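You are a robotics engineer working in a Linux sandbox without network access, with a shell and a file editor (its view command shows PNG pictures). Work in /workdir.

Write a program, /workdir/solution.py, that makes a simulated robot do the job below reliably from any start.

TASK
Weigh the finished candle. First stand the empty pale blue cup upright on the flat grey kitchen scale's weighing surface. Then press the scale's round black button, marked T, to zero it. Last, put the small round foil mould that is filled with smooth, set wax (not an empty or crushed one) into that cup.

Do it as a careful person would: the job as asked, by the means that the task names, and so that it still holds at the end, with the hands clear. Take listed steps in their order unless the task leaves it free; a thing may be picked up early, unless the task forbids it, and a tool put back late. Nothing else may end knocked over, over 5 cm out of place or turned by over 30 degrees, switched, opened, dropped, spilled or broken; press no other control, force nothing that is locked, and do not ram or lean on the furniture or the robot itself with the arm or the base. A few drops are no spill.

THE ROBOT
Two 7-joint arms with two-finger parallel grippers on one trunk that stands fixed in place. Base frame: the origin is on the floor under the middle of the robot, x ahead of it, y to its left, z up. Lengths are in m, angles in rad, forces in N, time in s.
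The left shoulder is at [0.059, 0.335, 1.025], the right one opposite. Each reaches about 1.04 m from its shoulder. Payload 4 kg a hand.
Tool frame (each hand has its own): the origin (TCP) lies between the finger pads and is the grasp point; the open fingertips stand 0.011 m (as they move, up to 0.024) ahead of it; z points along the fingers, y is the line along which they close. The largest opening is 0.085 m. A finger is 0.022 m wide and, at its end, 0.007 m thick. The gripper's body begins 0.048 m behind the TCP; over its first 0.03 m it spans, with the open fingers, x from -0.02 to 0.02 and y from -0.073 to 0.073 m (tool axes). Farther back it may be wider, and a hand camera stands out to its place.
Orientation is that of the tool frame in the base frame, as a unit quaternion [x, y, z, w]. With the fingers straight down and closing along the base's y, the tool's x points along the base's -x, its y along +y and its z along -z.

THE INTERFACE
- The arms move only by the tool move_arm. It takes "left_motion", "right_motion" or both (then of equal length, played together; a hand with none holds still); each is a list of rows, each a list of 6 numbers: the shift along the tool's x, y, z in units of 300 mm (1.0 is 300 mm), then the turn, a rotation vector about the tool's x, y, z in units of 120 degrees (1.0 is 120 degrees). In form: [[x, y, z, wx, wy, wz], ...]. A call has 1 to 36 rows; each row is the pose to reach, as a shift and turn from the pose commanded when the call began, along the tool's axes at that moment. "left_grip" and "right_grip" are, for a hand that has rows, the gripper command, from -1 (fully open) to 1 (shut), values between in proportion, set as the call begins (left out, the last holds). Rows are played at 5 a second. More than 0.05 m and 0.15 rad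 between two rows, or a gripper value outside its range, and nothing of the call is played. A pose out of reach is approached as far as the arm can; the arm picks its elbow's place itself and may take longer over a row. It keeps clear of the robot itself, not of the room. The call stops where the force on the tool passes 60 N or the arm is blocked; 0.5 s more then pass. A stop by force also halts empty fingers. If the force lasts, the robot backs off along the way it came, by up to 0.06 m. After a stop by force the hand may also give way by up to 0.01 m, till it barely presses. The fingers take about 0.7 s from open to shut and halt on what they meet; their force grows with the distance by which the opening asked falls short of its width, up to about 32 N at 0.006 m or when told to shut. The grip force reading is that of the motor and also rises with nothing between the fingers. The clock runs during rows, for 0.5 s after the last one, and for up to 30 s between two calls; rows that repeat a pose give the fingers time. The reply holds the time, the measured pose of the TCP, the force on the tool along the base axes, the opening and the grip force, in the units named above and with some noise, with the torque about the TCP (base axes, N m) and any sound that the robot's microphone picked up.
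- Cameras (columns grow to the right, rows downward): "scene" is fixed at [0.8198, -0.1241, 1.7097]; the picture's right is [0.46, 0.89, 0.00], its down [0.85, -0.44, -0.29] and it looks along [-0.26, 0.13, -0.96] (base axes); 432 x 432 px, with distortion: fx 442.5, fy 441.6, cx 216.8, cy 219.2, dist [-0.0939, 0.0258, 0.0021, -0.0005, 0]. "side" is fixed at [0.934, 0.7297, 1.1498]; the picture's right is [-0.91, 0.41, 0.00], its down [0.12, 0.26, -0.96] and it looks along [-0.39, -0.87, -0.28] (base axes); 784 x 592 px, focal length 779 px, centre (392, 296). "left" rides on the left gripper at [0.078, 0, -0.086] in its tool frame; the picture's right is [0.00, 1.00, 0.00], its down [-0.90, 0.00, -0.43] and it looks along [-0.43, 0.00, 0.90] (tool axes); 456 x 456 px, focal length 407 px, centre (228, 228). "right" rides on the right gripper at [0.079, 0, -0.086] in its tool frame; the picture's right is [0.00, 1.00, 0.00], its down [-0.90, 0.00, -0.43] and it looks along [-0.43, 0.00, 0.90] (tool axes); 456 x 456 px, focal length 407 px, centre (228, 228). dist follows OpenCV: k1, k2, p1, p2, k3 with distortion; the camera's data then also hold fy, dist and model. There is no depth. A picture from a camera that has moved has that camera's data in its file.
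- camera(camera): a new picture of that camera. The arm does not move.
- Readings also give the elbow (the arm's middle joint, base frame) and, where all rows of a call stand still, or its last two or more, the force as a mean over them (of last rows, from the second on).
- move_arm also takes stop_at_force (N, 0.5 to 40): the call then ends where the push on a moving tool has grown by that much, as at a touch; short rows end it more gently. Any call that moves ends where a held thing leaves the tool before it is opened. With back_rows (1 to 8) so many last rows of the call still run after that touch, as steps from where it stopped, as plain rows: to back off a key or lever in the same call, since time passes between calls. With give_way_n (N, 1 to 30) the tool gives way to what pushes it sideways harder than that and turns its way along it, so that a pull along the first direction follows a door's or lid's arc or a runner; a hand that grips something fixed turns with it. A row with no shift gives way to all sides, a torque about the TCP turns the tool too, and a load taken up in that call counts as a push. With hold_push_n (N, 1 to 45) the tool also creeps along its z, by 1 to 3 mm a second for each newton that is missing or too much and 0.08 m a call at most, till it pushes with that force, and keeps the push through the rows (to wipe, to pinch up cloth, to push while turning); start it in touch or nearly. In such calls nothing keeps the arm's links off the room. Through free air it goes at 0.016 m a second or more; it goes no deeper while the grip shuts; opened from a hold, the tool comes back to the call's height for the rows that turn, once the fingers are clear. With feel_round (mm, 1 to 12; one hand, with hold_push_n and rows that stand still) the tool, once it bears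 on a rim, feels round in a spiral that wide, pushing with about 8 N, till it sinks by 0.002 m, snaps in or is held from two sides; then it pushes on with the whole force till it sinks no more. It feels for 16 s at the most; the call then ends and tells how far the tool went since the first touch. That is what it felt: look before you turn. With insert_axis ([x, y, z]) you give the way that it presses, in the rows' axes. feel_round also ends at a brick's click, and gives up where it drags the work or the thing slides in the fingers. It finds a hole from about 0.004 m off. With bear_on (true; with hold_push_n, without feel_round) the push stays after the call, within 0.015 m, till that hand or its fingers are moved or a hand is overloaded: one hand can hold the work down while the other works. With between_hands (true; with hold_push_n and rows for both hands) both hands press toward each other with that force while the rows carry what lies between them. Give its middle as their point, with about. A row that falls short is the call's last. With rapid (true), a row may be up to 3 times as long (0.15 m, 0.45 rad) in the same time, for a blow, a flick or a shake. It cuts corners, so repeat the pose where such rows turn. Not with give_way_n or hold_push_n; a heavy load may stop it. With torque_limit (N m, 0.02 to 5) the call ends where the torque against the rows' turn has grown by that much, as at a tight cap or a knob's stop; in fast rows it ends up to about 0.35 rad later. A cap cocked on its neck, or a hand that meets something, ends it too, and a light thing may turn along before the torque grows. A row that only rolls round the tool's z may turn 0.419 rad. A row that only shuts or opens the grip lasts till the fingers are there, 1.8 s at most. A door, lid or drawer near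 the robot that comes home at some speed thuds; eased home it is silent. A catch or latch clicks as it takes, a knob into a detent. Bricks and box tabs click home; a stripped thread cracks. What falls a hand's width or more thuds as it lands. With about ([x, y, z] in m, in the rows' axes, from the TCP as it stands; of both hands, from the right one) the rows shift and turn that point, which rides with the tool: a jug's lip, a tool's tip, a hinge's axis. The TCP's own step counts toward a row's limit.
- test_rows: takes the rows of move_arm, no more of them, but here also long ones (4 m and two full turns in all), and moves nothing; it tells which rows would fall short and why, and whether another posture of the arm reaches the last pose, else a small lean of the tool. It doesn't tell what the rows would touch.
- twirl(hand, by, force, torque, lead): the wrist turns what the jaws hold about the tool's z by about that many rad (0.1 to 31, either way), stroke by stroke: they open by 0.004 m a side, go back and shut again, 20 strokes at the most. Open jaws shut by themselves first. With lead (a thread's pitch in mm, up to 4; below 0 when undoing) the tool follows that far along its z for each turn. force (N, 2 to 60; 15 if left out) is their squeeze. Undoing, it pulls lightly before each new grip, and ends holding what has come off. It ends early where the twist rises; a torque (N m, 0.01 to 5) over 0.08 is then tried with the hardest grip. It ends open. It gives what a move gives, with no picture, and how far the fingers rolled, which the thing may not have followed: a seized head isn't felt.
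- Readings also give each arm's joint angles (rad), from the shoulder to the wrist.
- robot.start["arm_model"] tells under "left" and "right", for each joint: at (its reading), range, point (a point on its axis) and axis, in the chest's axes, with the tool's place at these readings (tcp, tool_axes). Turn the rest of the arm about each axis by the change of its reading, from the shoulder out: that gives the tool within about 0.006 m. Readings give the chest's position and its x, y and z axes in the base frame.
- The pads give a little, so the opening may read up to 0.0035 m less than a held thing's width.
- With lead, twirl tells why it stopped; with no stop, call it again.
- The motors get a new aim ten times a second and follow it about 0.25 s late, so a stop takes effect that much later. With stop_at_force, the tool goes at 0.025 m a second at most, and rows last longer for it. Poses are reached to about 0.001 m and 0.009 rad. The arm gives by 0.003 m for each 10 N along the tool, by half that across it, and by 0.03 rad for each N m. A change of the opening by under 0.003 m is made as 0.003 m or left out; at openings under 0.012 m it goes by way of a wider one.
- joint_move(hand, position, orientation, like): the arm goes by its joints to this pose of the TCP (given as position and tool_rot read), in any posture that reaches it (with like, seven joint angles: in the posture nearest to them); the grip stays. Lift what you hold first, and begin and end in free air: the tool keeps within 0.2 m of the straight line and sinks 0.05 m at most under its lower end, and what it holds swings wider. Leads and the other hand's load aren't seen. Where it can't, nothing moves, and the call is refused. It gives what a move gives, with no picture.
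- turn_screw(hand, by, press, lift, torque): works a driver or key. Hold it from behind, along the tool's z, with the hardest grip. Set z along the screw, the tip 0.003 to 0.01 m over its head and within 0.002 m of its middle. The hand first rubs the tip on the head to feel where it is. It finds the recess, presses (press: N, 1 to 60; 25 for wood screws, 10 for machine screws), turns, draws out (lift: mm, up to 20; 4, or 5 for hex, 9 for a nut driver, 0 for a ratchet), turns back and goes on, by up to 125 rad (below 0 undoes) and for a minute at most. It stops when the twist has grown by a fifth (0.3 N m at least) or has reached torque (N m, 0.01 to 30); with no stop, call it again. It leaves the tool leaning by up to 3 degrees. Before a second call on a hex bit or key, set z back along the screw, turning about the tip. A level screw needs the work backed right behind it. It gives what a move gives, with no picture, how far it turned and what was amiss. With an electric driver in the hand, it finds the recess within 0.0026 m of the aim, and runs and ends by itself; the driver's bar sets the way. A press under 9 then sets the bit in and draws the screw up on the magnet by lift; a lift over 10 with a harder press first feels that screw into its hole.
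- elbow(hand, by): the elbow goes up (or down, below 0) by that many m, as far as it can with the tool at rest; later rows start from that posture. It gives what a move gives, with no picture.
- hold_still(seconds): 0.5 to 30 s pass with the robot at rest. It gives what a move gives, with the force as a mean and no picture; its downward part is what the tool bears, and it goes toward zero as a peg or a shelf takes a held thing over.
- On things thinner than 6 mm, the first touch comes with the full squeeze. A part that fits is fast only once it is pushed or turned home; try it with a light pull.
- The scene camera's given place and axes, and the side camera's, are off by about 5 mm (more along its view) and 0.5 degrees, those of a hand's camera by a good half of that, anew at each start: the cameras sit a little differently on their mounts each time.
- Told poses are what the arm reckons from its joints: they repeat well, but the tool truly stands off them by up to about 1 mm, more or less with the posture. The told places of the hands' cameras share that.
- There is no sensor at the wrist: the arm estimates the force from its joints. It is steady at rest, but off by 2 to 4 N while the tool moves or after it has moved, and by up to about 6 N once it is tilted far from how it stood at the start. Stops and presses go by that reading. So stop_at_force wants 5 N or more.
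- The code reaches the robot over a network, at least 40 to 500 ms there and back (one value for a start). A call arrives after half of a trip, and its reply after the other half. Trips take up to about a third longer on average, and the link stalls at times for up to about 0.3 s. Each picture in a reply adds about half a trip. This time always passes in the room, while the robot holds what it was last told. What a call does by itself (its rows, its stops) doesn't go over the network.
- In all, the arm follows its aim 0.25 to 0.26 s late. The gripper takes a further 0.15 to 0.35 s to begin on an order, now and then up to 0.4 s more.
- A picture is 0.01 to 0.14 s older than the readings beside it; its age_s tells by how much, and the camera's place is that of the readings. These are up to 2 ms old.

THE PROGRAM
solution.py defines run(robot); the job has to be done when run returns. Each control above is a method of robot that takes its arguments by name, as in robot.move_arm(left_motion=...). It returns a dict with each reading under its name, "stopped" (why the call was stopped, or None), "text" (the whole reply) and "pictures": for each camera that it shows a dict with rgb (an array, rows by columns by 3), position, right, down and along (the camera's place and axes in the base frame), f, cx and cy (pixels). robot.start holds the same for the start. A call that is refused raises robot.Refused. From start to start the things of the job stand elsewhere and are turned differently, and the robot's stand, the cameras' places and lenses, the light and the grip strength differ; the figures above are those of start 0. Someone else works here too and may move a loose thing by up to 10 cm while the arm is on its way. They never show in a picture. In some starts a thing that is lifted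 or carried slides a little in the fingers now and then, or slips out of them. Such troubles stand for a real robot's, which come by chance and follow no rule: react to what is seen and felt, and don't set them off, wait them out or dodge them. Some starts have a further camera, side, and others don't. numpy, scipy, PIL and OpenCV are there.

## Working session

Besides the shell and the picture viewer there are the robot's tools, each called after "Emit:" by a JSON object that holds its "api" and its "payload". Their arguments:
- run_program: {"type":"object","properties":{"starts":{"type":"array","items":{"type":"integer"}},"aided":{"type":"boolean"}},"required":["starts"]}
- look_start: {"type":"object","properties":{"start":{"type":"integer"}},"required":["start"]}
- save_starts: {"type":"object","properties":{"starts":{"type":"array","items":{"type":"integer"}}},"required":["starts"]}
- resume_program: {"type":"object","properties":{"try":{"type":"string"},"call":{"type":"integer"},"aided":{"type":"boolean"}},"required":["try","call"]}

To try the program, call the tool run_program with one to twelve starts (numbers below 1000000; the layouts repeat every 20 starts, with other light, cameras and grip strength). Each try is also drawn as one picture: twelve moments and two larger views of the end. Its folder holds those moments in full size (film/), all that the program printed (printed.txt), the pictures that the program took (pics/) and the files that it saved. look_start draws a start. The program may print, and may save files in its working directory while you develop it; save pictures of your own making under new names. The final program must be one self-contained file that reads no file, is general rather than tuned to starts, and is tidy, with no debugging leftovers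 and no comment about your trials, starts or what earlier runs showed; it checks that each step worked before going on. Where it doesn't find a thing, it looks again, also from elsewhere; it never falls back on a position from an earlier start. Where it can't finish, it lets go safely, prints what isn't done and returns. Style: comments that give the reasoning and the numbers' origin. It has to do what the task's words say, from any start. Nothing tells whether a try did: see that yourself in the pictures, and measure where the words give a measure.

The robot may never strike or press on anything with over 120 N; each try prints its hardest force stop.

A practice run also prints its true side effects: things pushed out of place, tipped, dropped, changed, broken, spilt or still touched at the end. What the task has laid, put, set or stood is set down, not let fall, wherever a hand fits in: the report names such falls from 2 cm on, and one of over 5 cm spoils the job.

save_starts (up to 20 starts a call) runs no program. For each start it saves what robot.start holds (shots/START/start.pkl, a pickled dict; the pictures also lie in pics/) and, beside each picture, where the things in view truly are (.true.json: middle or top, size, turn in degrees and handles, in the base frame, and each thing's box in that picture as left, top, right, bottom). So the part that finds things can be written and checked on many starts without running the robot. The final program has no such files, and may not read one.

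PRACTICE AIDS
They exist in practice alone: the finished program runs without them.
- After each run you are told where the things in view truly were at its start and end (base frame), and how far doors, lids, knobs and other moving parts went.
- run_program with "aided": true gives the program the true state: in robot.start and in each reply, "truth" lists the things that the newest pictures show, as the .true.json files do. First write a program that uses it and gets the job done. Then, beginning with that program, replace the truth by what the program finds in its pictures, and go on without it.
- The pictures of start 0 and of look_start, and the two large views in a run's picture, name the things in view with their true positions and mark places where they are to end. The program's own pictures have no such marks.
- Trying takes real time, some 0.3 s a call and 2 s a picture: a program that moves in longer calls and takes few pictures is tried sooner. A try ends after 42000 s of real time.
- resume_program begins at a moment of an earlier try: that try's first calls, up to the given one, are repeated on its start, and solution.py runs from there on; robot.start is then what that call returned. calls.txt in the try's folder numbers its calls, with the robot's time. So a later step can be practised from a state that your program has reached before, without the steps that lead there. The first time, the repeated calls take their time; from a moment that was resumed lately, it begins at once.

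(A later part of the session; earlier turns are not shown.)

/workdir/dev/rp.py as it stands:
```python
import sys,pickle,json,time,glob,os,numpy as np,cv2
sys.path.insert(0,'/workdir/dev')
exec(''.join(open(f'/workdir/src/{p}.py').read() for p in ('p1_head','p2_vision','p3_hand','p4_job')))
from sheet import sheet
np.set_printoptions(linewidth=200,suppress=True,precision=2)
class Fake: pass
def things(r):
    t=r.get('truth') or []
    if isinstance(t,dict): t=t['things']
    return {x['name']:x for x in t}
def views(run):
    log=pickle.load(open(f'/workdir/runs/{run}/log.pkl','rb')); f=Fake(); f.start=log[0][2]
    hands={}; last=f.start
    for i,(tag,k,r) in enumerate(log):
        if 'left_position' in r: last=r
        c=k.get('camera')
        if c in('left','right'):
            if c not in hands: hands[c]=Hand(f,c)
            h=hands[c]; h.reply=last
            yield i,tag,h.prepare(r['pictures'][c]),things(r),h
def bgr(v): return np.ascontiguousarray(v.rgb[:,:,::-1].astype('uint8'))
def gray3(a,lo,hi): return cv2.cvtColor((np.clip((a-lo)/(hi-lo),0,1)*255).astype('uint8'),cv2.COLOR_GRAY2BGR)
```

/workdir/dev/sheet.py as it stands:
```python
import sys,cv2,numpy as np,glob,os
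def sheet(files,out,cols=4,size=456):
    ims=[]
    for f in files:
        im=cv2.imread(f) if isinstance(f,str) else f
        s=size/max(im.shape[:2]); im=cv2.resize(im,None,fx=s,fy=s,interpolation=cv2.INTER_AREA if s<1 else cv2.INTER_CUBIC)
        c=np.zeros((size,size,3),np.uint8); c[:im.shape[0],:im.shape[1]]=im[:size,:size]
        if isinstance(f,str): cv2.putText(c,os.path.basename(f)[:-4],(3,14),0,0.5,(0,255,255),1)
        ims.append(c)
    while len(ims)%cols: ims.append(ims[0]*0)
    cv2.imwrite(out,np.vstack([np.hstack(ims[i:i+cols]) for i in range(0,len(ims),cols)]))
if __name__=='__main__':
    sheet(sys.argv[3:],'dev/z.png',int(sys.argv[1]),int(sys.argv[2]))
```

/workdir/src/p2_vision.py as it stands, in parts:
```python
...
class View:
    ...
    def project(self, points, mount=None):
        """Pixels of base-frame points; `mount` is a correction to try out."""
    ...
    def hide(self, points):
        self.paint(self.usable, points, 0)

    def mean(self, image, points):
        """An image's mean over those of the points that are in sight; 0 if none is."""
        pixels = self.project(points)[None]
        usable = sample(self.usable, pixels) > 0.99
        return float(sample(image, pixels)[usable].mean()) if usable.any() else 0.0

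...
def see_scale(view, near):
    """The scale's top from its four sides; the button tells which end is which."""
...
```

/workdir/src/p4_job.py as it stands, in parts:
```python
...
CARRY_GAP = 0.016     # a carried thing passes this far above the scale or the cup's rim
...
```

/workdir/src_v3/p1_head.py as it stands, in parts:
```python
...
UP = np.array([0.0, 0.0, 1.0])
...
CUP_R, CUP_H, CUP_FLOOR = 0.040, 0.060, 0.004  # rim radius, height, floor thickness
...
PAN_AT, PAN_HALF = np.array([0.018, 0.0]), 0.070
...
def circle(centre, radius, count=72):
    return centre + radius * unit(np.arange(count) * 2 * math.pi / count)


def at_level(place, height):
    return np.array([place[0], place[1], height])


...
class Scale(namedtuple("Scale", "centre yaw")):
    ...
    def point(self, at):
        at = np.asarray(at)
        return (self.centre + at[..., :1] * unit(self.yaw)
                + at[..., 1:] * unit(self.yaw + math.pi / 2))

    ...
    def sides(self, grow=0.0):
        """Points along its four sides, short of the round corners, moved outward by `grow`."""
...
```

Emit:
{"api": "run_program", "payload": {"starts": [0,4,6,12,17,112,113,114,115,116,118,119], "aided": true}}

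```text
start 0: the program ran to its end; ended at 118 s after 67 calls; force stops 0; side effects: none; picture: runs/025_start0/film.png
truly, at the start (base frame, m): weighing cup middle [0.806, 0.054, 0.794], turned -39.0 degrees; kitchen scale pan top [0.768, -0.1, 0.782], turned -90.0 degrees; kitchen scale tare button middle [0.664, -0.155, 0.783], slid to -0.0 (shut 0.0, open 0.002); wax-filled foil mould middle [0.728, 0.193, 0.771], turned -158.0 degrees; foil mould middle [0.664, 0.345, 0.767], turned 58.0 degrees; foil mould middle [0.741, 0.355, 0.767], turned -81.0 degrees; foil mould middle [0.739, 0.397, 0.767], turned -119.0 degrees; foil mould middle [0.777, 0.414, 0.767], turned 138.0 degrees
truly, at the end (base frame, m): weighing cup middle [0.768, -0.101, 0.812], turned -52.0 degrees; kitchen scale pan top [0.768, -0.1, 0.782], turned -90.0 degrees; kitchen scale tare button middle [0.664, -0.155, 0.783], slid to -0.0 (shut 0.0, open 0.002); wax-filled foil mould middle [0.771, -0.102, 0.793], turned 179.0 degrees; steel spoon middle [0.579, 0.577, 0.769], turned -89.0 degrees
truly, parts that move: kitchen scale tare button slides from 0 (shut) to 2 (open) mm: -0 at the start, -0 to 2 on the way, -0 at the end; upper organiser drawer slides from 0 (shut) to 85 (open) mm: 0 at the start, 0 to 0 on the way, 0 at the end; lower organiser drawer slides from 0 (shut) to 85 (open) mm: 0 at the start, 0 to 0 on the way, 0 at the end
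Looking again: the cup has been moved.
Done.

start 4: the program ran to its end; ended at 108 s after 59 calls; force stops 0; side effects: none; picture: runs/025_start4/film.png
truly, at the start (base frame, m): weighing cup middle [0.627, 0.127, 0.794], turned 1.0 degrees; kitchen scale pan top [0.768, -0.1, 0.782], turned -90.0 degrees; kitchen scale tare button middle [0.664, -0.155, 0.783], slid to -0.0 (shut 0.0, open 0.002); wax-filled foil mould middle [0.717, 0.182, 0.771], turned 155.0 degrees; sponge middle [0.65, -0.33, 0.78]; kitchen scale middle [0.75, -0.1, 0.773], turned -90.0 degrees; plastic wax scraper middle [0.735, -0.411, 0.771], turned 80.0 degrees; foil mould middle [0.664, 0.345, 0.767], turned 58.0 degrees
truly, at the end (base frame, m): weighing cup middle [0.768, -0.102, 0.812], turned -12.0 degrees; kitchen scale pan top [0.768, -0.1, 0.782], turned -90.0 degrees; kitchen scale tare button middle [0.664, -0.155, 0.783], slid to -0.0 (shut 0.0, open 0.002); wax-filled foil mould middle [0.773, -0.104, 0.793], turned 140.0 degrees
truly, parts that move: kitchen scale tare button slides from 0 (shut) to 2 (open) mm: -0 at the start, -0 to 2 on the way, -0 at the end; upper organiser drawer slides from 0 (shut) to 85 (open) mm: 0 at the start, 0 to 0 on the way, 0 at the end; lower organiser drawer slides from 0 (shut) to 85 (open) mm: 0 at the start, 0 to 0 on the way, 0 at the end
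Done.

start 6: the program ran to its end; ended at 107 s after 65 calls; force stops 0; side effects: none; picture: runs/025_start6/film.png
truly, at the start (base frame, m): weighing cup middle [0.63, 0.187, 0.794], turned 110.0 degrees; kitchen scale pan top [0.718, -0.05, 0.782], turned -90.0 degrees; kitchen scale tare button middle [0.614, -0.105, 0.783], slid to -0.0 (shut 0.0, open 0.002); wax-filled foil mould middle [0.783, 0.141, 0.771], turned -97.0 degrees; sponge middle [0.6, -0.28, 0.78]; kitchen scale middle [0.7, -0.05, 0.773], turned -90.0 degrees; plastic wax scraper middle [0.685, -0.361, 0.771], turned 80.0 degrees; wax pellet tub middle [0.81, -0.34, 0.802], turned -90.0 degrees
truly, at the end (base frame, m): weighing cup middle [0.721, -0.049, 0.812], turned 95.0 degrees; kitchen scale pan top [0.718, -0.05, 0.782], turned -90.0 degrees; kitchen scale tare button middle [0.614, -0.105, 0.783], slid to -0.0 (shut 0.0, open 0.002); wax-filled foil mould middle [0.723, -0.05, 0.793], turned -111.0 degrees; steel spoon middle [0.529, 0.627, 0.769], turned -89.0 degrees; foil mould middle [0.614, 0.395, 0.767], turned 58.0 degrees; cooling tray middle [0.62, -0.52, 0.772], turned -94.0 degrees; sponge middle [0.6, -0.28, 0.78]
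truly, parts that move: kitchen scale tare button slides from 0 (shut) to 2 (open) mm: -0 at the start, -0 to 2 on the way, -0 at the end; upper organiser drawer slides from 0 (shut) to 85 (open) mm: 0 at the start, 0 to 0 on the way, 0 at the end; lower organiser drawer slides from 0 (shut) to 85 (open) mm: 0 at the start, 0 to 0 on the way, 0 at the end
Done.

start 12: the program ran to its end; ended at 113 s after 59 calls; force stops 0; side effects: none; picture: runs/025_start12/film.png
truly, at the start (base frame, m): weighing cup middle [0.595, 0.244, 0.794], turned 63.0 degrees; kitchen scale pan top [0.768, -0.05, 0.782], turned -90.0 degrees; kitchen scale tare button middle [0.664, -0.105, 0.783], slid to -0.0 (shut 0.0, open 0.002); wax-filled foil mould middle [0.573, 0.006, 0.771], turned 174.0 degrees; sponge middle [0.65, -0.28, 0.78]; kitchen scale middle [0.75, -0.05, 0.773], turned -90.0 degrees
truly, at the end (base frame, m): weighing cup middle [0.77, -0.048, 0.812], turned 45.0 degrees; kitchen scale pan top [0.768, -0.05, 0.782], turned -90.0 degrees; kitchen scale tare button middle [0.664, -0.105, 0.783], slid to -0.0 (shut 0.0, open 0.002); wax-filled foil mould middle [0.774, -0.05, 0.793], turned 178.0 degrees
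truly, parts that move: kitchen scale tare button slides from 0 (shut) to 2 (open) mm: -0 at the start, -0 to 2 on the way, -0 at the end
Done.

start 17: the program ran to its end; ended at 122 s after 62 calls; force stops 0; side effects: none; picture: runs/025_start17/film.png
truly, at the start (base frame, m): weighing cup middle [0.557, 0.33, 0.794], turned -148.0 degrees; kitchen scale pan top [0.718, 0.0, 0.782], turned -90.0 degrees; kitchen scale tare button middle [0.614, -0.055, 0.783], slid to -0.0 (shut 0.0, open 0.002); wax-filled foil mould middle [0.652, 0.281, 0.771], turned 146.0 degrees; foil mould middle [0.614, 0.445, 0.767], turned 58.0 degrees; foil mould middle [0.691, 0.455, 0.767], turned -81.0 degrees; sponge middle [0.6, -0.23, 0.78]; foil mould middle [0.689, 0.497, 0.767], turned -119.0 degrees; steel spoon middle [0.529, 0.677, 0.769], turned -89.0 degrees; foil mould middle [0.672, 0.605, 0.767], turned -69.0 degrees; kitchen scale middle [0.7, 0.0, 0.773], turned -90.0 degrees; foil mould middle [0.727, 0.514, 0.767], turned 138.0 degrees; foil mould middle [0.649, 0.651, 0.767], turned 129.0 degrees; foil mould middle [0.716, 0.591, 0.767], turned 56.0 degrees
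truly, at the end (base frame, m): weighing cup middle [0.717, -0.001, 0.812], turned -170.0 degrees; kitchen scale pan top [0.718, 0.0, 0.782], turned -90.0 degrees; kitchen scale tare button middle [0.614, -0.055, 0.783], slid to -0.0 (shut 0.0, open 0.002); wax-filled foil mould middle [0.718, -0.002, 0.793], turned 128.0 degrees; cooling tray middle [0.62, -0.47, 0.772], turned -94.0 degrees; foil mould middle [0.614, 0.445, 0.767], turned 58.0 degrees
truly, parts that move: kitchen scale tare button slides from 0 (shut) to 2 (open) mm: -0 at the start, -0 to 2 on the way, -0 at the end; upper organiser drawer slides from 0 (shut) to 85 (open) mm: 0 at the start, 0 to 0 on the way, 0 at the end; lower organiser drawer slides from 0 (shut) to 85 (open) mm: 0 at the start, 0 to 0 on the way, 0 at the end
Done.

start 112: the program ran to its end; ended at 109 s after 60 calls; force stops 0; side effects: none; picture: runs/025_start112/film.png
truly, at the start (base frame, m): weighing cup middle [0.595, 0.244, 0.794], turned 63.0 degrees; kitchen scale pan top [0.768, -0.05, 0.782], turned -90.0 degrees; kitchen scale tare button middle [0.664, -0.105, 0.783], slid to -0.0 (shut 0.0, open 0.002); wax-filled foil mould middle [0.573, 0.006, 0.771], turned 173.0 degrees; foil mould middle [0.664, 0.395, 0.767], turned 58.0 degrees; sponge middle [0.65, -0.28, 0.78]; foil mould middle [0.741, 0.405, 0.767], turned -81.0 degrees; foil mould middle [0.739, 0.447, 0.767], turned -119.0 degrees
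truly, at the end (base frame, m): weighing cup middle [0.766, -0.049, 0.812], turned 47.0 degrees; kitchen scale pan top [0.768, -0.05, 0.782], turned -90.0 degrees; kitchen scale tare button middle [0.664, -0.105, 0.783], slid to -0.0 (shut 0.0, open 0.002); wax-filled foil mould middle [0.774, -0.052, 0.793], turned -179.0 degrees
truly, parts that move: kitchen scale tare button slides from 0 (shut) to 2 (open) mm: -0 at the start, -0 to 2 on the way, -0 at the end
Done.

start 113: the program ran to its end; ended at 123 s after 73 calls; force stops 0; side effects: none; picture: runs/025_start113/film.png
truly, at the start (base frame, m): weighing cup middle [0.691, 0.214, 0.794], turned -126.0 degrees; kitchen scale pan top [0.718, -0.05, 0.782], turned -90.0 degrees; kitchen scale tare button middle [0.614, -0.105, 0.783], slid to -0.0 (shut 0.0, open 0.002); wax-filled foil mould middle [0.542, 0.196, 0.771], turned 74.0 degrees; foil mould middle [0.614, 0.395, 0.767], turned 58.0 degrees; sponge middle [0.6, -0.28, 0.78]; foil mould middle [0.691, 0.405, 0.767], turned -81.0 degrees; kitchen scale middle [0.7, -0.05, 0.773], turned -90.0 degrees; foil mould middle [0.689, 0.447, 0.767], turned -119.0 degrees
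truly, at the end (base frame, m): weighing cup middle [0.72, -0.047, 0.812], turned -45.0 degrees; kitchen scale pan top [0.718, -0.05, 0.782], turned -90.0 degrees; kitchen scale tare button middle [0.614, -0.105, 0.783], slid to -0.0 (shut 0.0, open 0.002); wax-filled foil mould middle [0.722, -0.048, 0.793], turned 61.0 degrees; steel spoon middle [0.528, 0.628, 0.769], turned -89.0 degrees; cooling tray middle [0.62, -0.52, 0.772], turned -94.0 degrees; foil mould middle [0.614, 0.395, 0.767], turned 58.0 degrees; sponge middle [0.6, -0.28, 0.78]
truly, parts that move: kitchen scale tare button slides from 0 (shut) to 2 (open) mm: -0 at the start, -0 to 2 on the way, -0 at the end; upper organiser drawer slides from 0 (shut) to 85 (open) mm: 0 at the start, 0 to 0 on the way, 0 at the end; lower organiser drawer slides from 0 (shut) to 85 (open) mm: 0 at the start, 0 to 0 on the way, 0 at the end
 17 t34.0 stand_cup/carry/go l n19 p[0.7118, 0.0512, 0.8481] F[1.1, -0.7, -1.1] w0.0728 0.0  stopped in row 10 (left hand): the held thing left the tool; the commanded po
Looking again: the move was stopped: stopped in row 10 (left hand): the held thing left the tool; the commanded pose is now the measured one.
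Done.

start 114: the program ran to its end; ended at 112 s after 63 calls; force stops 0; side effects: none; picture: runs/025_start114/film.png
truly, at the start (base frame, m): weighing cup middle [0.82, 0.239, 0.794], turned 176.0 degrees; kitchen scale pan top [0.768, -0.05, 0.782], turned -90.0 degrees; kitchen scale tare button middle [0.664, -0.105, 0.783], slid to -0.0 (shut 0.0, open 0.002); wax-filled foil mould middle [0.601, 0.101, 0.771], turned -50.0 degrees; sponge middle [0.65, -0.28, 0.78]
truly, at the end (base frame, m): weighing cup middle [0.768, -0.052, 0.812], turned 155.0 degrees; kitchen scale pan top [0.768, -0.05, 0.782], turned -90.0 degrees; kitchen scale tare button middle [0.664, -0.105, 0.783], slid to -0.0 (shut 0.0, open 0.002); wax-filled foil mould middle [0.77, -0.053, 0.793], turned -56.0 degrees
truly, parts that move: kitchen scale tare button slides from 0 (shut) to 2 (open) mm: -0 at the start, -0 to 2 on the way, -0 at the end; upper organiser drawer slides from 0 (shut) to 85 (open) mm: 0 at the start, 0 to 0 on the way, 0 at the end; lower organiser drawer slides from 0 (shut) to 85 (open) mm: 0 at the start, 0 to 0 on the way, 0 at the end
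Done.

start 115: the program ran to its end; ended at 443 s after 267 calls; force stops 0; side effects: weigh cup tipped; picture: runs/025_start115/film.png
truly, at the start (base frame, m): weighing cup middle [0.746, 0.211, 0.794], turned -119.0 degrees; kitchen scale pan top [0.718, -0.1, 0.782], turned -90.0 degrees; kitchen scale tare button middle [0.614, -0.155, 0.783], slid to -0.0 (shut 0.0, open 0.002); wax-filled foil mould middle [0.804, 0.09, 0.771], turned -39.0 degrees; foil mould middle [0.614, 0.345, 0.767], turned 58.0 degrees; foil mould middle [0.691, 0.355, 0.767], turned -81.0 degrees; foil mould middle [0.689, 0.397, 0.767], turned -119.0 degrees; foil mould middle [0.727, 0.414, 0.767], turned 138.0 degrees; foil mould middle [0.672, 0.505, 0.767], turned -69.0 degrees; sponge middle [0.6, -0.33, 0.78]; foil mould middle [0.748, 0.45, 0.767], turned 19.0 degrees; foil mould middle [0.716, 0.491, 0.767], turned 56.0 degrees; tabbed wick middle [0.8, 0.38, 0.765], turned 155.0 degrees; foil mould middle [0.649, 0.551, 0.767], turned 129.0 degrees; steel spoon middle [0.529, 0.577, 0.769], turned -89.0 degrees; tabbed wick middle [0.814, 0.378, 0.767], turned -8.0 degrees
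truly, at the end (base frame, m): weighing cup middle [0.789, 0.257, 0.798], turned -162.0 degrees; kitchen scale pan top [0.718, -0.1, 0.782], turned -90.0 degrees; kitchen scale tare button middle [0.614, -0.155, 0.783], slid to -0.0 (shut 0.0, open 0.002); wax-filled foil mould middle [0.804, 0.09, 0.771], turned -39.0 degrees; steel spoon middle [0.529, 0.577, 0.769], turned -89.0 degrees; sponge middle [0.6, -0.33, 0.78]; hot plate knob middle [0.511, 0.705, 0.792], turned to 0.0 degrees (shut 0.0, open 240.0); foil mould middle [0.614, 0.345, 0.767], turned 58.0 degrees; cooling tray middle [0.62, -0.57, 0.772], turned -94.0 degrees
truly, parts that move: kitchen scale tare button slides from 0 (shut) to 2 (open) mm: -0 at the start, -0 to -0 on the way, -0 at the end; hot plate knob turns from 0 (shut) to 240 (open) degrees: 0 at the start, 0 to 0 on the way, 0 at the end; upper organiser drawer slides from 0 (shut) to 85 (open) mm: 0 at the start, 0 to 0 on the way, 0 at the end; lower organiser drawer slides from 0 (shut) to 85 (open) mm: 0 at the start, 0 to 0 on the way, 0 at the end
 15 t30.3 stand_cup/pick/grip l n3 p[0.7512, 0.2104, 0.8141] F[-1.0, 1.5, 0.4] w0.0764 0.1 ask 0.0730 stopped in row 3 (left hand): the held thing left the tool; the comm
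Looking again: the scale has been moved.
 21 t45.4 let_go l n21 p[0.7529, 0.2106, 0.893] F[0.9, 0.7, -1.6] w0.072 0.1  stopped in row 21 (left hand): the held thing left the tool; the commanded pose is now the m
Looking again: the cup isn't to be seen.
Looking again: the cup isn't to be seen.
Looking again: the cup isn't to be seen.
Looking again: the cup isn't to be seen.
Looking again: the cup isn't to be seen.
Looking again: the cup isn't to be seen.
Looking again: the cup isn't to be seen.
Looking again: the cup isn't to be seen.
Looking again: the cup isn't to be seen.
Looking again: the cup isn't to be seen.
Looking again: the cup isn't to be seen.
Not done: standing the cup on the scale; zeroing the scale; putting the mould into the cup.

start 116: the program ran to its end; ended at 110 s after 61 calls; force stops 0; side effects: none; picture: runs/025_start116/film.png
truly, at the start (base frame, m): weighing cup middle [0.598, 0.232, 0.794], turned -51.0 degrees; kitchen scale pan top [0.768, -0.05, 0.782], turned -90.0 degrees; kitchen scale tare button middle [0.664, -0.105, 0.783], slid to -0.0 (shut 0.0, open 0.002); wax-filled foil mould middle [0.761, 0.286, 0.771], turned -129.0 degrees; foil mould middle [0.664, 0.395, 0.767], turned 58.0 degrees; foil mould middle [0.741, 0.405, 0.767], turned -81.0 degrees; foil mould middle [0.739, 0.447, 0.767], turned -119.0 degrees; foil mould middle [0.777, 0.464, 0.767], turned 138.0 degrees; foil mould middle [0.722, 0.555, 0.767], turned -69.0 degrees; steel spoon middle [0.579, 0.627, 0.769], turned -89.0 degrees
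truly, at the end (base frame, m): weighing cup middle [0.77, -0.051, 0.812], turned -72.0 degrees; kitchen scale pan top [0.768, -0.05, 0.782], turned -90.0 degrees; kitchen scale tare button middle [0.664, -0.105, 0.783], slid to -0.0 (shut 0.0, open 0.002); wax-filled foil mould middle [0.773, -0.054, 0.793], turned -152.0 degrees
truly, parts that move: kitchen scale tare button slides from 0 (shut) to 2 (open) mm: -0 at the start, -0 to 2 on the way, -0 at the end; upper organiser drawer slides from 0 (shut) to 85 (open) mm: 0 at the start, 0 to 0 on the way, 0 at the end; lower organiser drawer slides from 0 (shut) to 85 (open) mm: 0 at the start, 0 to 0 on the way, 0 at the end
Done.

start 118: the program ran to its end; ended at 110 s after 59 calls; force stops 0; side effects: none; picture: runs/025_start118/film.png
truly, at the start (base frame, m): weighing cup middle [0.798, 0.06, 0.794], turned -106.0 degrees; kitchen scale pan top [0.718, -0.1, 0.782], turned -90.0 degrees; kitchen scale tare button middle [0.614, -0.155, 0.783], slid to -0.0 (shut 0.0, open 0.002); wax-filled foil mould middle [0.656, 0.195, 0.771], turned -109.0 degrees; foil mould middle [0.614, 0.345, 0.767], turned 58.0 degrees; foil mould middle [0.691, 0.355, 0.767], turned -81.0 degrees; foil mould middle [0.689, 0.397, 0.767], turned -119.0 degrees; sponge middle [0.6, -0.33, 0.78]; foil mould middle [0.727, 0.414, 0.767], turned 138.0 degrees; flower snow globe middle [0.918, 0.228, 0.914], turned -90.0 degrees; kitchen scale middle [0.7, -0.1, 0.773], turned -90.0 degrees; tabbed wick middle [0.8, 0.38, 0.765], turned 155.0 degrees
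truly, at the end (base frame, m): weighing cup middle [0.721, -0.1, 0.812], turned -119.0 degrees; kitchen scale pan top [0.718, -0.1, 0.782], turned -90.0 degrees; kitchen scale tare button middle [0.614, -0.155, 0.783], slid to -0.0 (shut 0.0, open 0.002); wax-filled foil mould middle [0.724, -0.103, 0.793], turned -134.0 degrees; steel spoon middle [0.529, 0.577, 0.769], turned -89.0 degrees; sponge middle [0.6, -0.33, 0.78]; hot plate knob middle [0.511, 0.705, 0.792], turned to 0.0 degrees (shut 0.0, open 240.0); foil mould middle [0.614, 0.345, 0.767], turned 58.0 degrees; cooling tray middle [0.62, -0.57, 0.772], turned -94.0 degrees
truly, parts that move: kitchen scale tare button slides from 0 (shut) to 2 (open) mm: -0 at the start, -0 to 2 on the way, -0 at the end; hot plate knob turns from 0 (shut) to 240 (open) degrees: 0 at the start, 0 to 0 on the way, 0 at the end; upper organiser drawer slides from 0 (shut) to 85 (open) mm: 0 at the start, 0 to 0 on the way, 0 at the end; lower organiser drawer slides from 0 (shut) to 85 (open) mm: 0 at the start, 0 to 0 on the way, 0 at the end
Done.

start 119: the program ran to its end; ended at 135 s after 76 calls; force stops 0; side effects: none; picture: runs/025_start119/film.png
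truly, at the start (base frame, m): weighing cup middle [0.703, 0.215, 0.794], turned 124.0 degrees; kitchen scale pan top [0.768, -0.05, 0.782], turned -90.0 degrees; kitchen scale tare button middle [0.664, -0.105, 0.783], slid to -0.0 (shut 0.0, open 0.002); wax-filled foil mould middle [0.658, 0.307, 0.771], turned -172.0 degrees; sponge middle [0.65, -0.28, 0.78]; kitchen scale middle [0.75, -0.05, 0.773], turned -90.0 degrees
truly, at the end (base frame, m): weighing cup middle [0.769, -0.05, 0.812], turned 106.0 degrees; kitchen scale pan top [0.768, -0.05, 0.782], turned -90.0 degrees; kitchen scale tare button middle [0.664, -0.105, 0.783], slid to -0.0 (shut 0.0, open 0.002); wax-filled foil mould middle [0.773, -0.052, 0.793], turned 164.0 degrees; steel spoon middle [0.579, 0.627, 0.769], turned -89.0 degrees
truly, parts that move: kitchen scale tare button slides from 0 (shut) to 2 (open) mm: -0 at the start, -0 to 2 on the way, -0 at the end; upper organiser drawer slides from 0 (shut) to 85 (open) mm: 0 at the start, 0 to 0 on the way, 0 at the end; lower organiser drawer slides from 0 (shut) to 85 (open) mm: 0 at the start, 0 to 0 on the way, 0 at the end
 49 t82.2 put_mould/carry/go l n8 p[0.6534, 0.3078, 0.824] F[-1.2, 0.7, 0.2] w0.0364 0.1  stopped in row 8 (left hand): the held thing left the tool; the commanded pose i
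Looking again: the move was stopped: stopped in row 8 (left hand): the held thing left the tool; the commanded pose is now the measured one.
Done.
```

```bash
cd /workdir && grep -v roughness runs/025_start115/trace.txt | cut -c1-200 | sed -n 1,60p; ls runs/025_start115/pics | head -20; cat dev/pv.py
```

```text
       measure_mount [-0.0003 -0.0005 -0.0051 -0.003 ]
       measure_mount [ 0.0003 -0.0005 -0.0044 -0.0063]
  1 t3.8 begin/park/go l n12 p[0.3489, 0.4552, 1.1053] F[0.1, 1.0, -0.8] w0.0851 0.1   
  2 t8.2 begin/park/go r n13 p[0.3494, -0.4553, 1.1051] F[-0.3, -0.6, -1.1] w0.0851 0.0   
  3 begin/scene camera {'camera': 'scene'} ('weighing', [0.746, 0.211, 0.794], 0) ('wax-fill', [0.804, 0.09, 0.771], 0)
  4 t11.9 begin/use_hand/turn_camera_outward l n11 p[0.349, 0.4555, 1.105] F[0.3, 0.8, -0.4] w0.0851 0.1   
  5 t17.7 inspect/views_of_scale/look_from_above/go l n26 p[0.6548, -0.0789, 1.041] F[0.6, 1.0, -1.6] w0.0851 0.0 ask 0.0850  
  6 inspect/views_of_scale/look_from_above/look camera {'camera': 'left'} ('weighing', [0.746, 0.211, 0.794], 0) ('wax-fill', [0.804, 0.09, 0.771], 0)
       see_button None
       see_button [ 0.6142 -0.1553  0.7834]
       see_scale (array([ 0.7   , -0.1007,  0.7804]), np.float64(6.285))
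       see_cup None
  7 t21.2 stand_cup/pick/find/look_from_above/go l n14 p[0.7202, 0.2164, 1.0284] F[0.7, 1.4, -1.1] w0.0851 0.1 ask 0.0850  
  8 stand_cup/pick/find/look_from_above/look camera {'camera': 'left'} ('weighing', [0.746, 0.211, 0.794], 0) ('wax-fill', [0.804, 0.09, 0.771], 0)
       see_cup [0.7465 0.2109 0.8255]
  9 t23.6 stand_cup/pick/go l n8 p[0.7264, 0.2145, 0.8704] F[0.4, 1.1, -0.7] w0.0851 0.1 ask 0.0850  
 10 stand_cup/pick/look camera {'camera': 'left'} ('weighing', [0.746, 0.211, 0.794], 0) ('wax-fill', [0.804, 0.09, 0.771], 0)
       see_cup [0.7469 0.2112 0.8237]
 11 t25.4 stand_cup/pick/go l n5 p[0.7367, 0.2129, 0.8449] F[-0.7, 0.7, 0.1] w0.0851 0.0 ask 0.0850  
 12 stand_cup/pick/look camera {'camera': 'left'} ('weighing', [0.746, 0.211, 0.794], 0) ('wax-fill', [0.804, 0.09, 0.771], 0)
       see_cup [0.747  0.2114 0.8239]
 13 t28.0 stand_cup/pick/go l n8 p[0.7512, 0.2107, 0.8146] F[0.0, 1.4, -0.1] w0.0851 0.1   
 14 stand_cup/pick/look camera {'camera': 'left'} ('weighing', [0.746, 0.211, 0.794], 0) ('wax-fill', [0.804, 0.09, 0.771], 0)
       see_cup [0.747  0.2114 0.8233]
 15 t30.3 stand_cup/pick/grip l n3 p[0.7512, 0.2104, 0.8141] F[-1.0, 1.5, 0.4] w0.0764 0.1 ask 0.0730 stopped in row 3 (left hand): the held thing left the tool; the commanded pose is now the measured
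 16 t31.5 stand_cup/pick/grip l n3 p[0.7513, 0.2104, 0.8147] F[-1.1, 1.5, 1.5] w0.0741 6.1 ask 0.0730  
 17 t33.7 stand_cup/carry/go l n8 p[0.7516, 0.2108, 0.8483] F[-0.1, 1.3, -0.9] w0.0741 5.8   
 18 t38.5 stand_cup/carry/go l n21 p[0.7215, -0.1036, 0.8482] F[0.8, 2.0, -0.6] w0.0741 6.3   
 19 stand_cup/look camera {'camera': 'left'} ('weighing', [0.718, -0.102, 0.828], 0) ('wax-fill', [0.804, 0.09, 0.771], 0)
       scale_is_at False
Looking again: the scale has been moved.
 20 t40.8 let_go l n8 p[0.7032, -0.0917, 0.8942] F[1.5, 1.5, -0.9] w0.0741 6.0   
 21 t45.4 let_go l n21 p[0.7529, 0.2106, 0.893] F[0.9, 0.7, -1.6] w0.072 0.1  stopped in row 21 (left hand): the held thing left the tool; the commanded pose is now the measured one 
 22 t49.6 let_go l n26 p[0.7527, 0.2099, 0.8378] F[-0.7, 0.0, 1.1] w0.072 0.2  stopped in row 19 (left hand): the force on the tool changed by as much as was asked; the commanded pose now lies on the 
 23 t51.2 let_go/grip l n3 p[0.7516, 0.2102, 0.8369] F[0.7, 1.8, -0.1] w0.0851 0.1 ask 0.0850  
 24 t53.6 let_go l n9 p[0.7253, 0.2158, 0.8945] F[-0.1, 1.2, -1.0] w0.0851 0.1   
 25 t57.2 inspect/views_of_scale/look_from_above/go l n15 p[0.6546, -0.0829, 1.039] F[0.9, 2.1, -1.3] w0.0851 0.0 ask 0.0850  
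 26 inspect/views_of_scale/look_from_above/look camera {'camera': 'left'} ('weighing', [0.789, 0.257, 0.798], 82) ('wax-fill', [0.804, 0.09, 0.771], 0)
       see_button None
       see_button [ 0.6143 -0.1552  0.7835]
       see_scale (array([ 0.7001, -0.1007,  0.7805]), np.float64(6.285))
       see_cup None
 27 t60.7 stand_cup/pick/find/look_from_above/go l n14 p[0.7202, 0.2157, 1.032] F[-0.2, 1.5, -0.8] w0.0851 0.0 ask 0.0850  
 28 stand_cup/pick/find/look_from_above/look camera {'camera': 'left'} ('weighing', [0.789, 0.257, 0.798], 82) ('wax-fill', [0.804, 0.09, 0.771], 0)
       see_cup None
 29 t65.3 stand_cup/pick/find/hints/park/go l n19 p[0.3486, 0.4544, 1.1058] F[0.4, 1.2, -1.0] w0.0851 0.2   
 30 stand_cup/pick/find/hints/scene camera {'camera': 'scene'} ('weighing', [0.789, 0.257, 0.798], 82) ('wax-fill', [0.804, 0.09, 0.771], 0)
 31 t70.0 stand_cup/pick/find/look_from_above/go l n20 p[0.7573, 0.2631, 1.0331] F[-0.5, 0.8, -0.8] w0.0851 0.0 ask 0.0850  
 32 stand_cup/pick/find/look_from_above/look camera {'camera': 'left'} ('weighing', [0.789, 0.257, 0.798], 82) ('wax-fill', [0.804, 0.09, 0.771], 0)
       see_cup [0.8183 0.3845 0.8422]
 33 t71.6 stand_cup/pick/find/look_from_above/go l n4 p[0.7274, 0.3014, 1.0324] F[0.4, 1.1, -0.1] w0.0851 0.1 ask 0.0850  
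 34 stand_cup/pick/find/look_from_above/look camera {'camera': 'left'} ('weighing', [0.789, 0.257, 0.798], 82) ('wax-fill', [0.804, 0.09, 0.771], 0)
       see_cup [0.811  0.3625 0.8444]
 35 t74.3 stand_cup/pick/find/look_from_above/go l n10 p[0.7295, 0.1102, 1.033] F[-1.2, 1.3, -1.6] w0.0851 0.0 ask 0.0850  
 36 stand_cup/pick/find/look_from_above/look camera {'camera': 'left'} ('weighing', [0.789, 0.257, 0.798], 82) ('wax-fill', [0.804, 0.09, 0.771], 0)
       see_cup [0.7831 0.2488 0.8317]
 37 t77.5 stand_cup/pick/find/look_from_above/go l n12 p[0.5479, 0.3026, 1.0323] F[1.0, 0.0, -0.8] w0.0851 0.0 ask 0.0850  
 38 stand_cup/pick/find/look_from_above/look camera {'camera': 'left'} ('weighing', [0.789, 0.257, 0.798], 82) ('wax-fill', [0.804, 0.09, 0.771], 0)
       see_cup None
 39 t80.2 stand_cup/pick/find/look_from_above/go l n10 p[0.5503, 0.1136, 1.032] F[0.9, 1.1, -1.1] w0.0851 0.0 ask 0.0850  
000_left.json
000_left.png
000_right.json
000_right.png
000_scene.json
000_scene.png
000_side.json
000_side.png
004_scene.json
004_scene.png
008_left.json
008_left.png
010_left.json
010_left.png
013_left.json
013_left.png
015_left.json
015_left.png
017_left.json
017_left.png
exec(open('/workdir/dev/rp.py').read())
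run=sys.argv[1]; a,b=int(sys.argv[2]),int(sys.argv[3]); ims=[]
for i,tag,v,th,h in views(run):
    if a<=i<b:
        im=bgr(v); cv2.putText(im,f'{i} {tag[-38:]}',(3,14),0,0.5,(0,255,255),1); ims.append(im)
sheet(ims[:16],'/workdir/dev/z.png',4,400)
```

```bash
cd /workdir && grep -h "scale_is_at" runs/*/trace.txt | sort | uniq -c
```

```text
      1        scale_is_at False
     40        scale_is_at True
```

```bash
cd /workdir && cat > dev/t_at.py <<'EOF'
exec(open('/workdir/dev/rp.py').read())
ims=[]
for run in sys.argv[1:]:
    run=os.path.basename(run)
    if not os.path.exists(f'/workdir/runs/{run}/log.pkl'): continue
    scale=None
    for i,tag,v,th,h in views(run):
        if 'views_of_scale' in tag and scale is None:
            scale=see_scale(v,v.origin+v.axes[:,2]*(0.78-v.origin[2])/v.axes[2,2])
        if tag.endswith('stand_cup/look'):
            goal=at_level(scale.point(PAN_AT),0.782)
            v.hide(circle(goal + (CARRY_GAP + CUP_H) * UP, CUP_R + 0.003))
            o,n=v.mean(v.ground, scale.sides(0.01)),v.mean(v.ground, scale.sides(-0.01))
            print(run,i,round(o,2),round(n,2),round(v.neutral,3))
            if o-n<0.93 or len(sys.argv)<4:
                im=bgr(v); g=cv2.cvtColor((v.ground*v.usable*255).astype('uint8'),cv2.COLOR_GRAY2BGR)
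                for k,c in((0.01,(0,255,0)),(-0.01,(0,0,255))):
                    for p in v.project(scale.sides(k)):
                        for m in(im,g): cv2.circle(m,tuple(np.clip(p,-999,999).astype(int)),2,c,-1)
                ims+=[im,g]
sheet(ims[:8],'/workdir/dev/z.png',4,400)
EOF
python dev/t_at.py runs/025_* runs/021_*
```

```text
025_start0 25 1.0 0.0 0.046
025_start112 18 1.0 0.0 0.054
025_start113 32 1.0 0.0 0.019
025_start114 18 1.0 0.0 0.017
025_start115 19 0.7 0.0 0.122
025_start116 18 1.0 0.0 0.054
025_start118 18 1.0 0.0 0.008
025_start119 18 1.0 0.0 -0.008
025_start12 18 1.0 0.0 -0.007
025_start17 18 1.0 0.0 -0.03
025_start4 18 1.0 0.0 0.027
025_start6 18 1.0 0.0 0.024
021_start100 18 1.0 0.0 0.012
021_start101 18 1.0 0.0 0.096
021_start102 18 1.0 0.0 -0.014
021_start103 18 1.0 0.0 -0.055
021_start104 25 1.0 0.0 0.089
021_start105 18 1.0 0.0 0.017
021_start106 18 1.0 0.0 -0.023
021_start107 25 1.0 0.0 -0.01
021_start108 32 1.0 0.0 0.016
021_start109 18 1.0 0.0 0.011
021_start110 18 1.0 0.0 0.012
021_start111 18 1.0 0.0 0.028
```

View /workdir/dev/z.png

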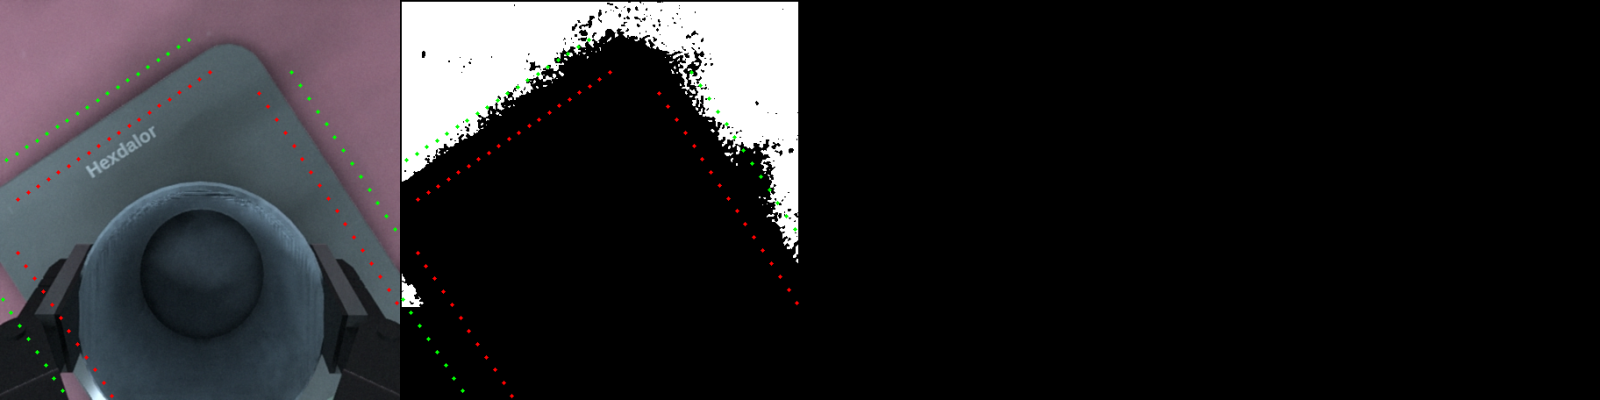

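```bash
cd /workdir && ls shots; ls shots/0 shots/0/pics; cat dev/col.py | head -50
```

```text
0
1
10
11
12
13
14
15
16
17
18
19
2
20
21
22
23
24
25
26
27
28
29
3
30
31
32
33
34
35
36
37
38
39
4
40
41
42
43
44
45
46
47
48
49
5
50
51
52
53
54
55
56
57
58
59
6
7
8
9
shots/0:
pics
start.pkl

shots/0/pics:
000_left.json
000_left.png
000_left.true.json
000_right.json
000_right.png
000_right.true.json
000_scene.json
000_scene.png
000_scene.true.json
000_side.json
000_side.png
000_side.true.json
import pickle,json,numpy as np,cv2
def proj(pic,P):
    d=np.atleast_2d(P)-pic['position']; z=d@pic['along']; x=d@pic['right']/z; y=d@pic['down']/z
    if 'dist' in pic:
        k1,k2,p1,p2,k3=pic['dist']; r=x*x+y*y; s=1+k1*r+k2*r*r+k3*r**3
        x,y=x*s+2*p1*x*y+p2*(r+2*x*x),y*s+p1*(r+2*y*y)+2*p2*x*y
    return np.c_[pic['f']*x+pic['cx'],pic.get('fy',pic['f'])*y+pic['cy']]
def truths(s):
    th={}
    for c in ('scene','left','right','side'):
        try: L=json.load(open(f'shots/{s}/pics/000_{c}.true.json'))['things']
        except FileNotFoundError: continue
        for t in L: th.setdefault(t['name'],t)
    return th
if __name__=='__main__':
  res={}
  for s in range(60):
    d=pickle.load(open(f'shots/{s}/start.pkl','rb')); th=truths(s)
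    if 'side' not in d['pictures']: print('no side',s)
    if s>=20:
        t0=truths(s%20)
        if any(np.abs(np.array(t0[k]['centre'])-th[k]['centre']).max()>0.002 for k in ('weighing cup','wax-filled foil mould')): print('differs',s)
    for c in ('scene','left','right'):
        pic=d['pictures'][c]; im=cv2.blur(pic['rgb'].astype('f4'),(5,5))
        pan=np.array(th['kitchen scale pan']['top'])
        pts={'scale':pan,'pink':pan+[-0.03,-0.115,-0.018] if c=='right' else pan+[-0.12,0.2,-0.018],'cup':np.array(th['weighing cup']['centre'])+[0,0,0.03],'wax':np.array(th['wax-filled foil mould']['centre'])+[0,0,0.005],'foil':pan+[-0.104,0.445,-0.01]}
        vis={t['name'] for t in json.load(open(f'shots/{s}/pics/000_{c}.true.json'))['things'] if 'box' in t}
        for k,p in pts.items():
            u,v=proj(pic,p)[0].astype(int)
            if not(3<u<im.shape[1]-3 and 3<v<im.shape[0]-3) or im[v,u].mean()<60: continue
            r,g,b=np.log(im[v,u]); res.setdefault((k,c),[]).append([r-g,b-g,b-(r+g)/2,im[v,u].mean()])
  for k,v in sorted(res.items()):
    v=np.array(v); print(k,len(v),*[np.round(np.percentile(v[:,i],[2,10,50,90,98]),2 if i<3 else 0) for i in range(4)])
```

Emit:
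{"api": "save_starts", "payload": {"starts": [1000,1001,1002,1003,1004,1005,1006,1007,1008,1009,1010,1011,1012,1013,1014,1015,1016,1017,1018,1019]}}

```text
shots/1000: start.pkl, pics/000_scene.true.json, pics/000_right.true.json, pics/000_left.true.json, pics/000_side.true.json
shots/1001: start.pkl, pics/000_scene.true.json, pics/000_right.true.json, pics/000_left.true.json, pics/000_side.true.json
shots/1002: start.pkl, pics/000_scene.true.json, pics/000_right.true.json, pics/000_left.true.json, pics/000_side.true.json
shots/1003: start.pkl, pics/000_scene.true.json, pics/000_right.true.json, pics/000_left.true.json, pics/000_side.true.json
shots/1004: start.pkl, pics/000_scene.true.json, pics/000_right.true.json, pics/000_left.true.json, pics/000_side.true.json
shots/1005: start.pkl, pics/000_scene.true.json, pics/000_right.true.json, pics/000_left.true.json, pics/000_side.true.json
shots/1006: start.pkl, pics/000_scene.true.json, pics/000_right.true.json, pics/000_left.true.json, pics/000_side.true.json
shots/1007: start.pkl, pics/000_scene.true.json, pics/000_right.true.json, pics/000_left.true.json, pics/000_side.true.json
shots/1008: start.pkl, pics/000_scene.true.json, pics/000_right.true.json, pics/000_left.true.json, pics/000_side.true.json
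shots/1009: start.pkl, pics/000_scene.true.json, pics/000_right.true.json, pics/000_left.true.json, pics/000_side.true.json
shots/1010: start.pkl, pics/000_scene.true.json, pics/000_right.true.json, pics/000_left.true.json, pics/000_side.true.json
shots/1011: start.pkl, pics/000_scene.true.json, pics/000_right.true.json, pics/000_left.true.json, pics/000_side.true.json
shots/1012: start.pkl, pics/000_scene.true.json, pics/000_right.true.json, pics/000_left.true.json, pics/000_side.true.json
shots/1013: start.pkl, pics/000_scene.true.json, pics/000_right.true.json, pics/000_left.true.json, pics/000_side.true.json
shots/1014: start.pkl, pics/000_scene.true.json, pics/000_right.true.json, pics/000_left.true.json, pics/000_side.true.json
shots/1015: start.pkl, pics/000_scene.true.json, pics/000_right.true.json, pics/000_left.true.json, pics/000_side.true.json
shots/1016: start.pkl, pics/000_scene.true.json, pics/000_right.true.json, pics/000_left.true.json, pics/000_side.true.json
shots/1017: start.pkl, pics/000_scene.true.json, pics/000_right.true.json, pics/000_left.true.json, pics/000_side.true.json
shots/1018: start.pkl, pics/000_scene.true.json, pics/000_right.true.json, pics/000_left.true.json, pics/000_side.true.json
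shots/1019: start.pkl, pics/000_scene.true.json, pics/000_right.true.json, pics/000_left.true.json, pics/000_side.true.json
```

Emit:
{"api": "save_starts", "payload": {"starts": [1020,1021,1022,1023,1024,1025,1026,1027,1028,1029,1030,1031,1032,1033,1034,1035,1036,1037,1038,1039]}}

```text
shots/1020: start.pkl, pics/000_scene.true.json, pics/000_right.true.json, pics/000_left.true.json, pics/000_side.true.json
shots/1021: start.pkl, pics/000_scene.true.json, pics/000_right.true.json, pics/000_left.true.json, pics/000_side.true.json
shots/1022: start.pkl, pics/000_scene.true.json, pics/000_right.true.json, pics/000_left.true.json, pics/000_side.true.json
shots/1023: start.pkl, pics/000_scene.true.json, pics/000_right.true.json, pics/000_left.true.json, pics/000_side.true.json
shots/1024: start.pkl, pics/000_scene.true.json, pics/000_right.true.json, pics/000_left.true.json, pics/000_side.true.json
shots/1025: start.pkl, pics/000_scene.true.json, pics/000_right.true.json, pics/000_left.true.json, pics/000_side.true.json
shots/1026: start.pkl, pics/000_scene.true.json, pics/000_right.true.json, pics/000_left.true.json, pics/000_side.true.json
shots/1027: start.pkl, pics/000_scene.true.json, pics/000_right.true.json, pics/000_left.true.json, pics/000_side.true.json
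shots/1028: start.pkl, pics/000_scene.true.json, pics/000_right.true.json, pics/000_left.true.json, pics/000_side.true.json
shots/1029: start.pkl, pics/000_scene.true.json, pics/000_right.true.json, pics/000_left.true.json, pics/000_side.true.json
shots/1030: start.pkl, pics/000_scene.true.json, pics/000_right.true.json, pics/000_left.true.json, pics/000_side.true.json
shots/1031: start.pkl, pics/000_scene.true.json, pics/000_right.true.json, pics/000_left.true.json, pics/000_side.true.json
shots/1032: start.pkl, pics/000_scene.true.json, pics/000_right.true.json, pics/000_left.true.json, pics/000_side.true.json
shots/1033: start.pkl, pics/000_scene.true.json, pics/000_right.true.json, pics/000_left.true.json, pics/000_side.true.json
shots/1034: start.pkl, pics/000_scene.true.json, pics/000_right.true.json, pics/000_left.true.json, pics/000_side.true.json
shots/1035: start.pkl, pics/000_scene.true.json, pics/000_right.true.json, pics/000_left.true.json, pics/000_side.true.json
shots/1036: start.pkl, pics/000_scene.true.json, pics/000_right.true.json, pics/000_left.true.json, pics/000_side.true.json
shots/1037: start.pkl, pics/000_scene.true.json, pics/000_right.true.json, pics/000_left.true.json, pics/000_side.true.json
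shots/1038: start.pkl, pics/000_scene.true.json, pics/000_right.true.json, pics/000_left.true.json, pics/000_side.true.json
shots/1039: start.pkl, pics/000_scene.true.json, pics/000_right.true.json, pics/000_left.true.json, pics/000_side.true.json
```

Emit:
{"api": "save_starts", "payload": {"starts": [1040,1041,1042,1043,1044,1045,1046,1047,1048,1049,1050,1051,1052,1053,1054,1055,1056,1057,1058,1059]}}

```text
shots/1040: start.pkl, pics/000_scene.true.json, pics/000_right.true.json, pics/000_left.true.json, pics/000_side.true.json
shots/1041: start.pkl, pics/000_scene.true.json, pics/000_right.true.json, pics/000_left.true.json, pics/000_side.true.json
shots/1042: start.pkl, pics/000_scene.true.json, pics/000_right.true.json, pics/000_left.true.json, pics/000_side.true.json
shots/1043: start.pkl, pics/000_scene.true.json, pics/000_right.true.json, pics/000_left.true.json, pics/000_side.true.json
shots/1044: start.pkl, pics/000_scene.true.json, pics/000_right.true.json, pics/000_left.true.json, pics/000_side.true.json
shots/1045: start.pkl, pics/000_scene.true.json, pics/000_right.true.json, pics/000_left.true.json, pics/000_side.true.json
shots/1046: start.pkl, pics/000_scene.true.json, pics/000_right.true.json, pics/000_left.true.json, pics/000_side.true.json
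shots/1047: start.pkl, pics/000_scene.true.json, pics/000_right.true.json, pics/000_left.true.json, pics/000_side.true.json
shots/1048: start.pkl, pics/000_scene.true.json, pics/000_right.true.json, pics/000_left.true.json, pics/000_side.true.json
shots/1049: start.pkl, pics/000_scene.true.json, pics/000_right.true.json, pics/000_left.true.json, pics/000_side.true.json
shots/1050: start.pkl, pics/000_scene.true.json, pics/000_right.true.json, pics/000_left.true.json, pics/000_side.true.json
shots/1051: start.pkl, pics/000_scene.true.json, pics/000_right.true.json, pics/000_left.true.json, pics/000_side.true.json
shots/1052: start.pkl, pics/000_scene.true.json, pics/000_right.true.json, pics/000_left.true.json, pics/000_side.true.json
shots/1053: start.pkl, pics/000_scene.true.json, pics/000_right.true.json, pics/000_left.true.json, pics/000_side.true.json
shots/1054: start.pkl, pics/000_scene.true.json, pics/000_right.true.json, pics/000_left.true.json, pics/000_side.true.json
shots/1055: start.pkl, pics/000_scene.true.json, pics/000_right.true.json, pics/000_left.true.json, pics/000_side.true.json
shots/1056: start.pkl, pics/000_scene.true.json, pics/000_right.true.json, pics/000_left.true.json, pics/000_side.true.json
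shots/1057: start.pkl, pics/000_scene.true.json, pics/000_right.true.json, pics/000_left.true.json, pics/000_side.true.json
shots/1058: start.pkl, pics/000_scene.true.json, pics/000_right.true.json, pics/000_left.true.json, pics/000_side.true.json
shots/1059: start.pkl, pics/000_scene.true.json, pics/000_right.true.json, pics/000_left.true.json, pics/000_side.true.json
```

Emit:
{"api": "save_starts", "payload": {"starts": [1060,1061,1062,1063,1064,1065,1066,1067,1068,1069,1070,1071,1072,1073,1074,1075,1076,1077,1078,1079]}}

```text
shots/1060: start.pkl, pics/000_scene.true.json, pics/000_right.true.json, pics/000_left.true.json, pics/000_side.true.json
shots/1061: start.pkl, pics/000_scene.true.json, pics/000_right.true.json, pics/000_left.true.json, pics/000_side.true.json
shots/1062: start.pkl, pics/000_scene.true.json, pics/000_right.true.json, pics/000_left.true.json, pics/000_side.true.json
shots/1063: start.pkl, pics/000_scene.true.json, pics/000_right.true.json, pics/000_left.true.json, pics/000_side.true.json
shots/1064: start.pkl, pics/000_scene.true.json, pics/000_right.true.json, pics/000_left.true.json, pics/000_side.true.json
shots/1065: start.pkl, pics/000_scene.true.json, pics/000_right.true.json, pics/000_left.true.json, pics/000_side.true.json
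shots/1066: start.pkl, pics/000_scene.true.json, pics/000_right.true.json, pics/000_left.true.json, pics/000_side.true.json
shots/1067: start.pkl, pics/000_scene.true.json, pics/000_right.true.json, pics/000_left.true.json, pics/000_side.true.json
shots/1068: start.pkl, pics/000_scene.true.json, pics/000_right.true.json, pics/000_left.true.json, pics/000_side.true.json
shots/1069: start.pkl, pics/000_scene.true.json, pics/000_right.true.json, pics/000_left.true.json, pics/000_side.true.json
shots/1070: start.pkl, pics/000_scene.true.json, pics/000_right.true.json, pics/000_left.true.json, pics/000_side.true.json
shots/1071: start.pkl, pics/000_scene.true.json, pics/000_right.true.json, pics/000_left.true.json, pics/000_side.true.json
shots/1072: start.pkl, pics/000_scene.true.json, pics/000_right.true.json, pics/000_left.true.json, pics/000_side.true.json
shots/1073: start.pkl, pics/000_scene.true.json, pics/000_right.true.json, pics/000_left.true.json, pics/000_side.true.json
shots/1074: start.pkl, pics/000_scene.true.json, pics/000_right.true.json, pics/000_left.true.json, pics/000_side.true.json
shots/1075: start.pkl, pics/000_scene.true.json, pics/000_right.true.json, pics/000_left.true.json, pics/000_side.true.json
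shots/1076: start.pkl, pics/000_scene.true.json, pics/000_right.true.json, pics/000_left.true.json, pics/000_side.true.json
shots/1077: start.pkl, pics/000_scene.true.json, pics/000_right.true.json, pics/000_left.true.json, pics/000_side.true.json
shots/1078: start.pkl, pics/000_scene.true.json, pics/000_right.true.json, pics/000_left.true.json, pics/000_side.true.json
shots/1079: start.pkl, pics/000_scene.true.json, pics/000_right.true.json, pics/000_left.true.json, pics/000_side.true.json
```

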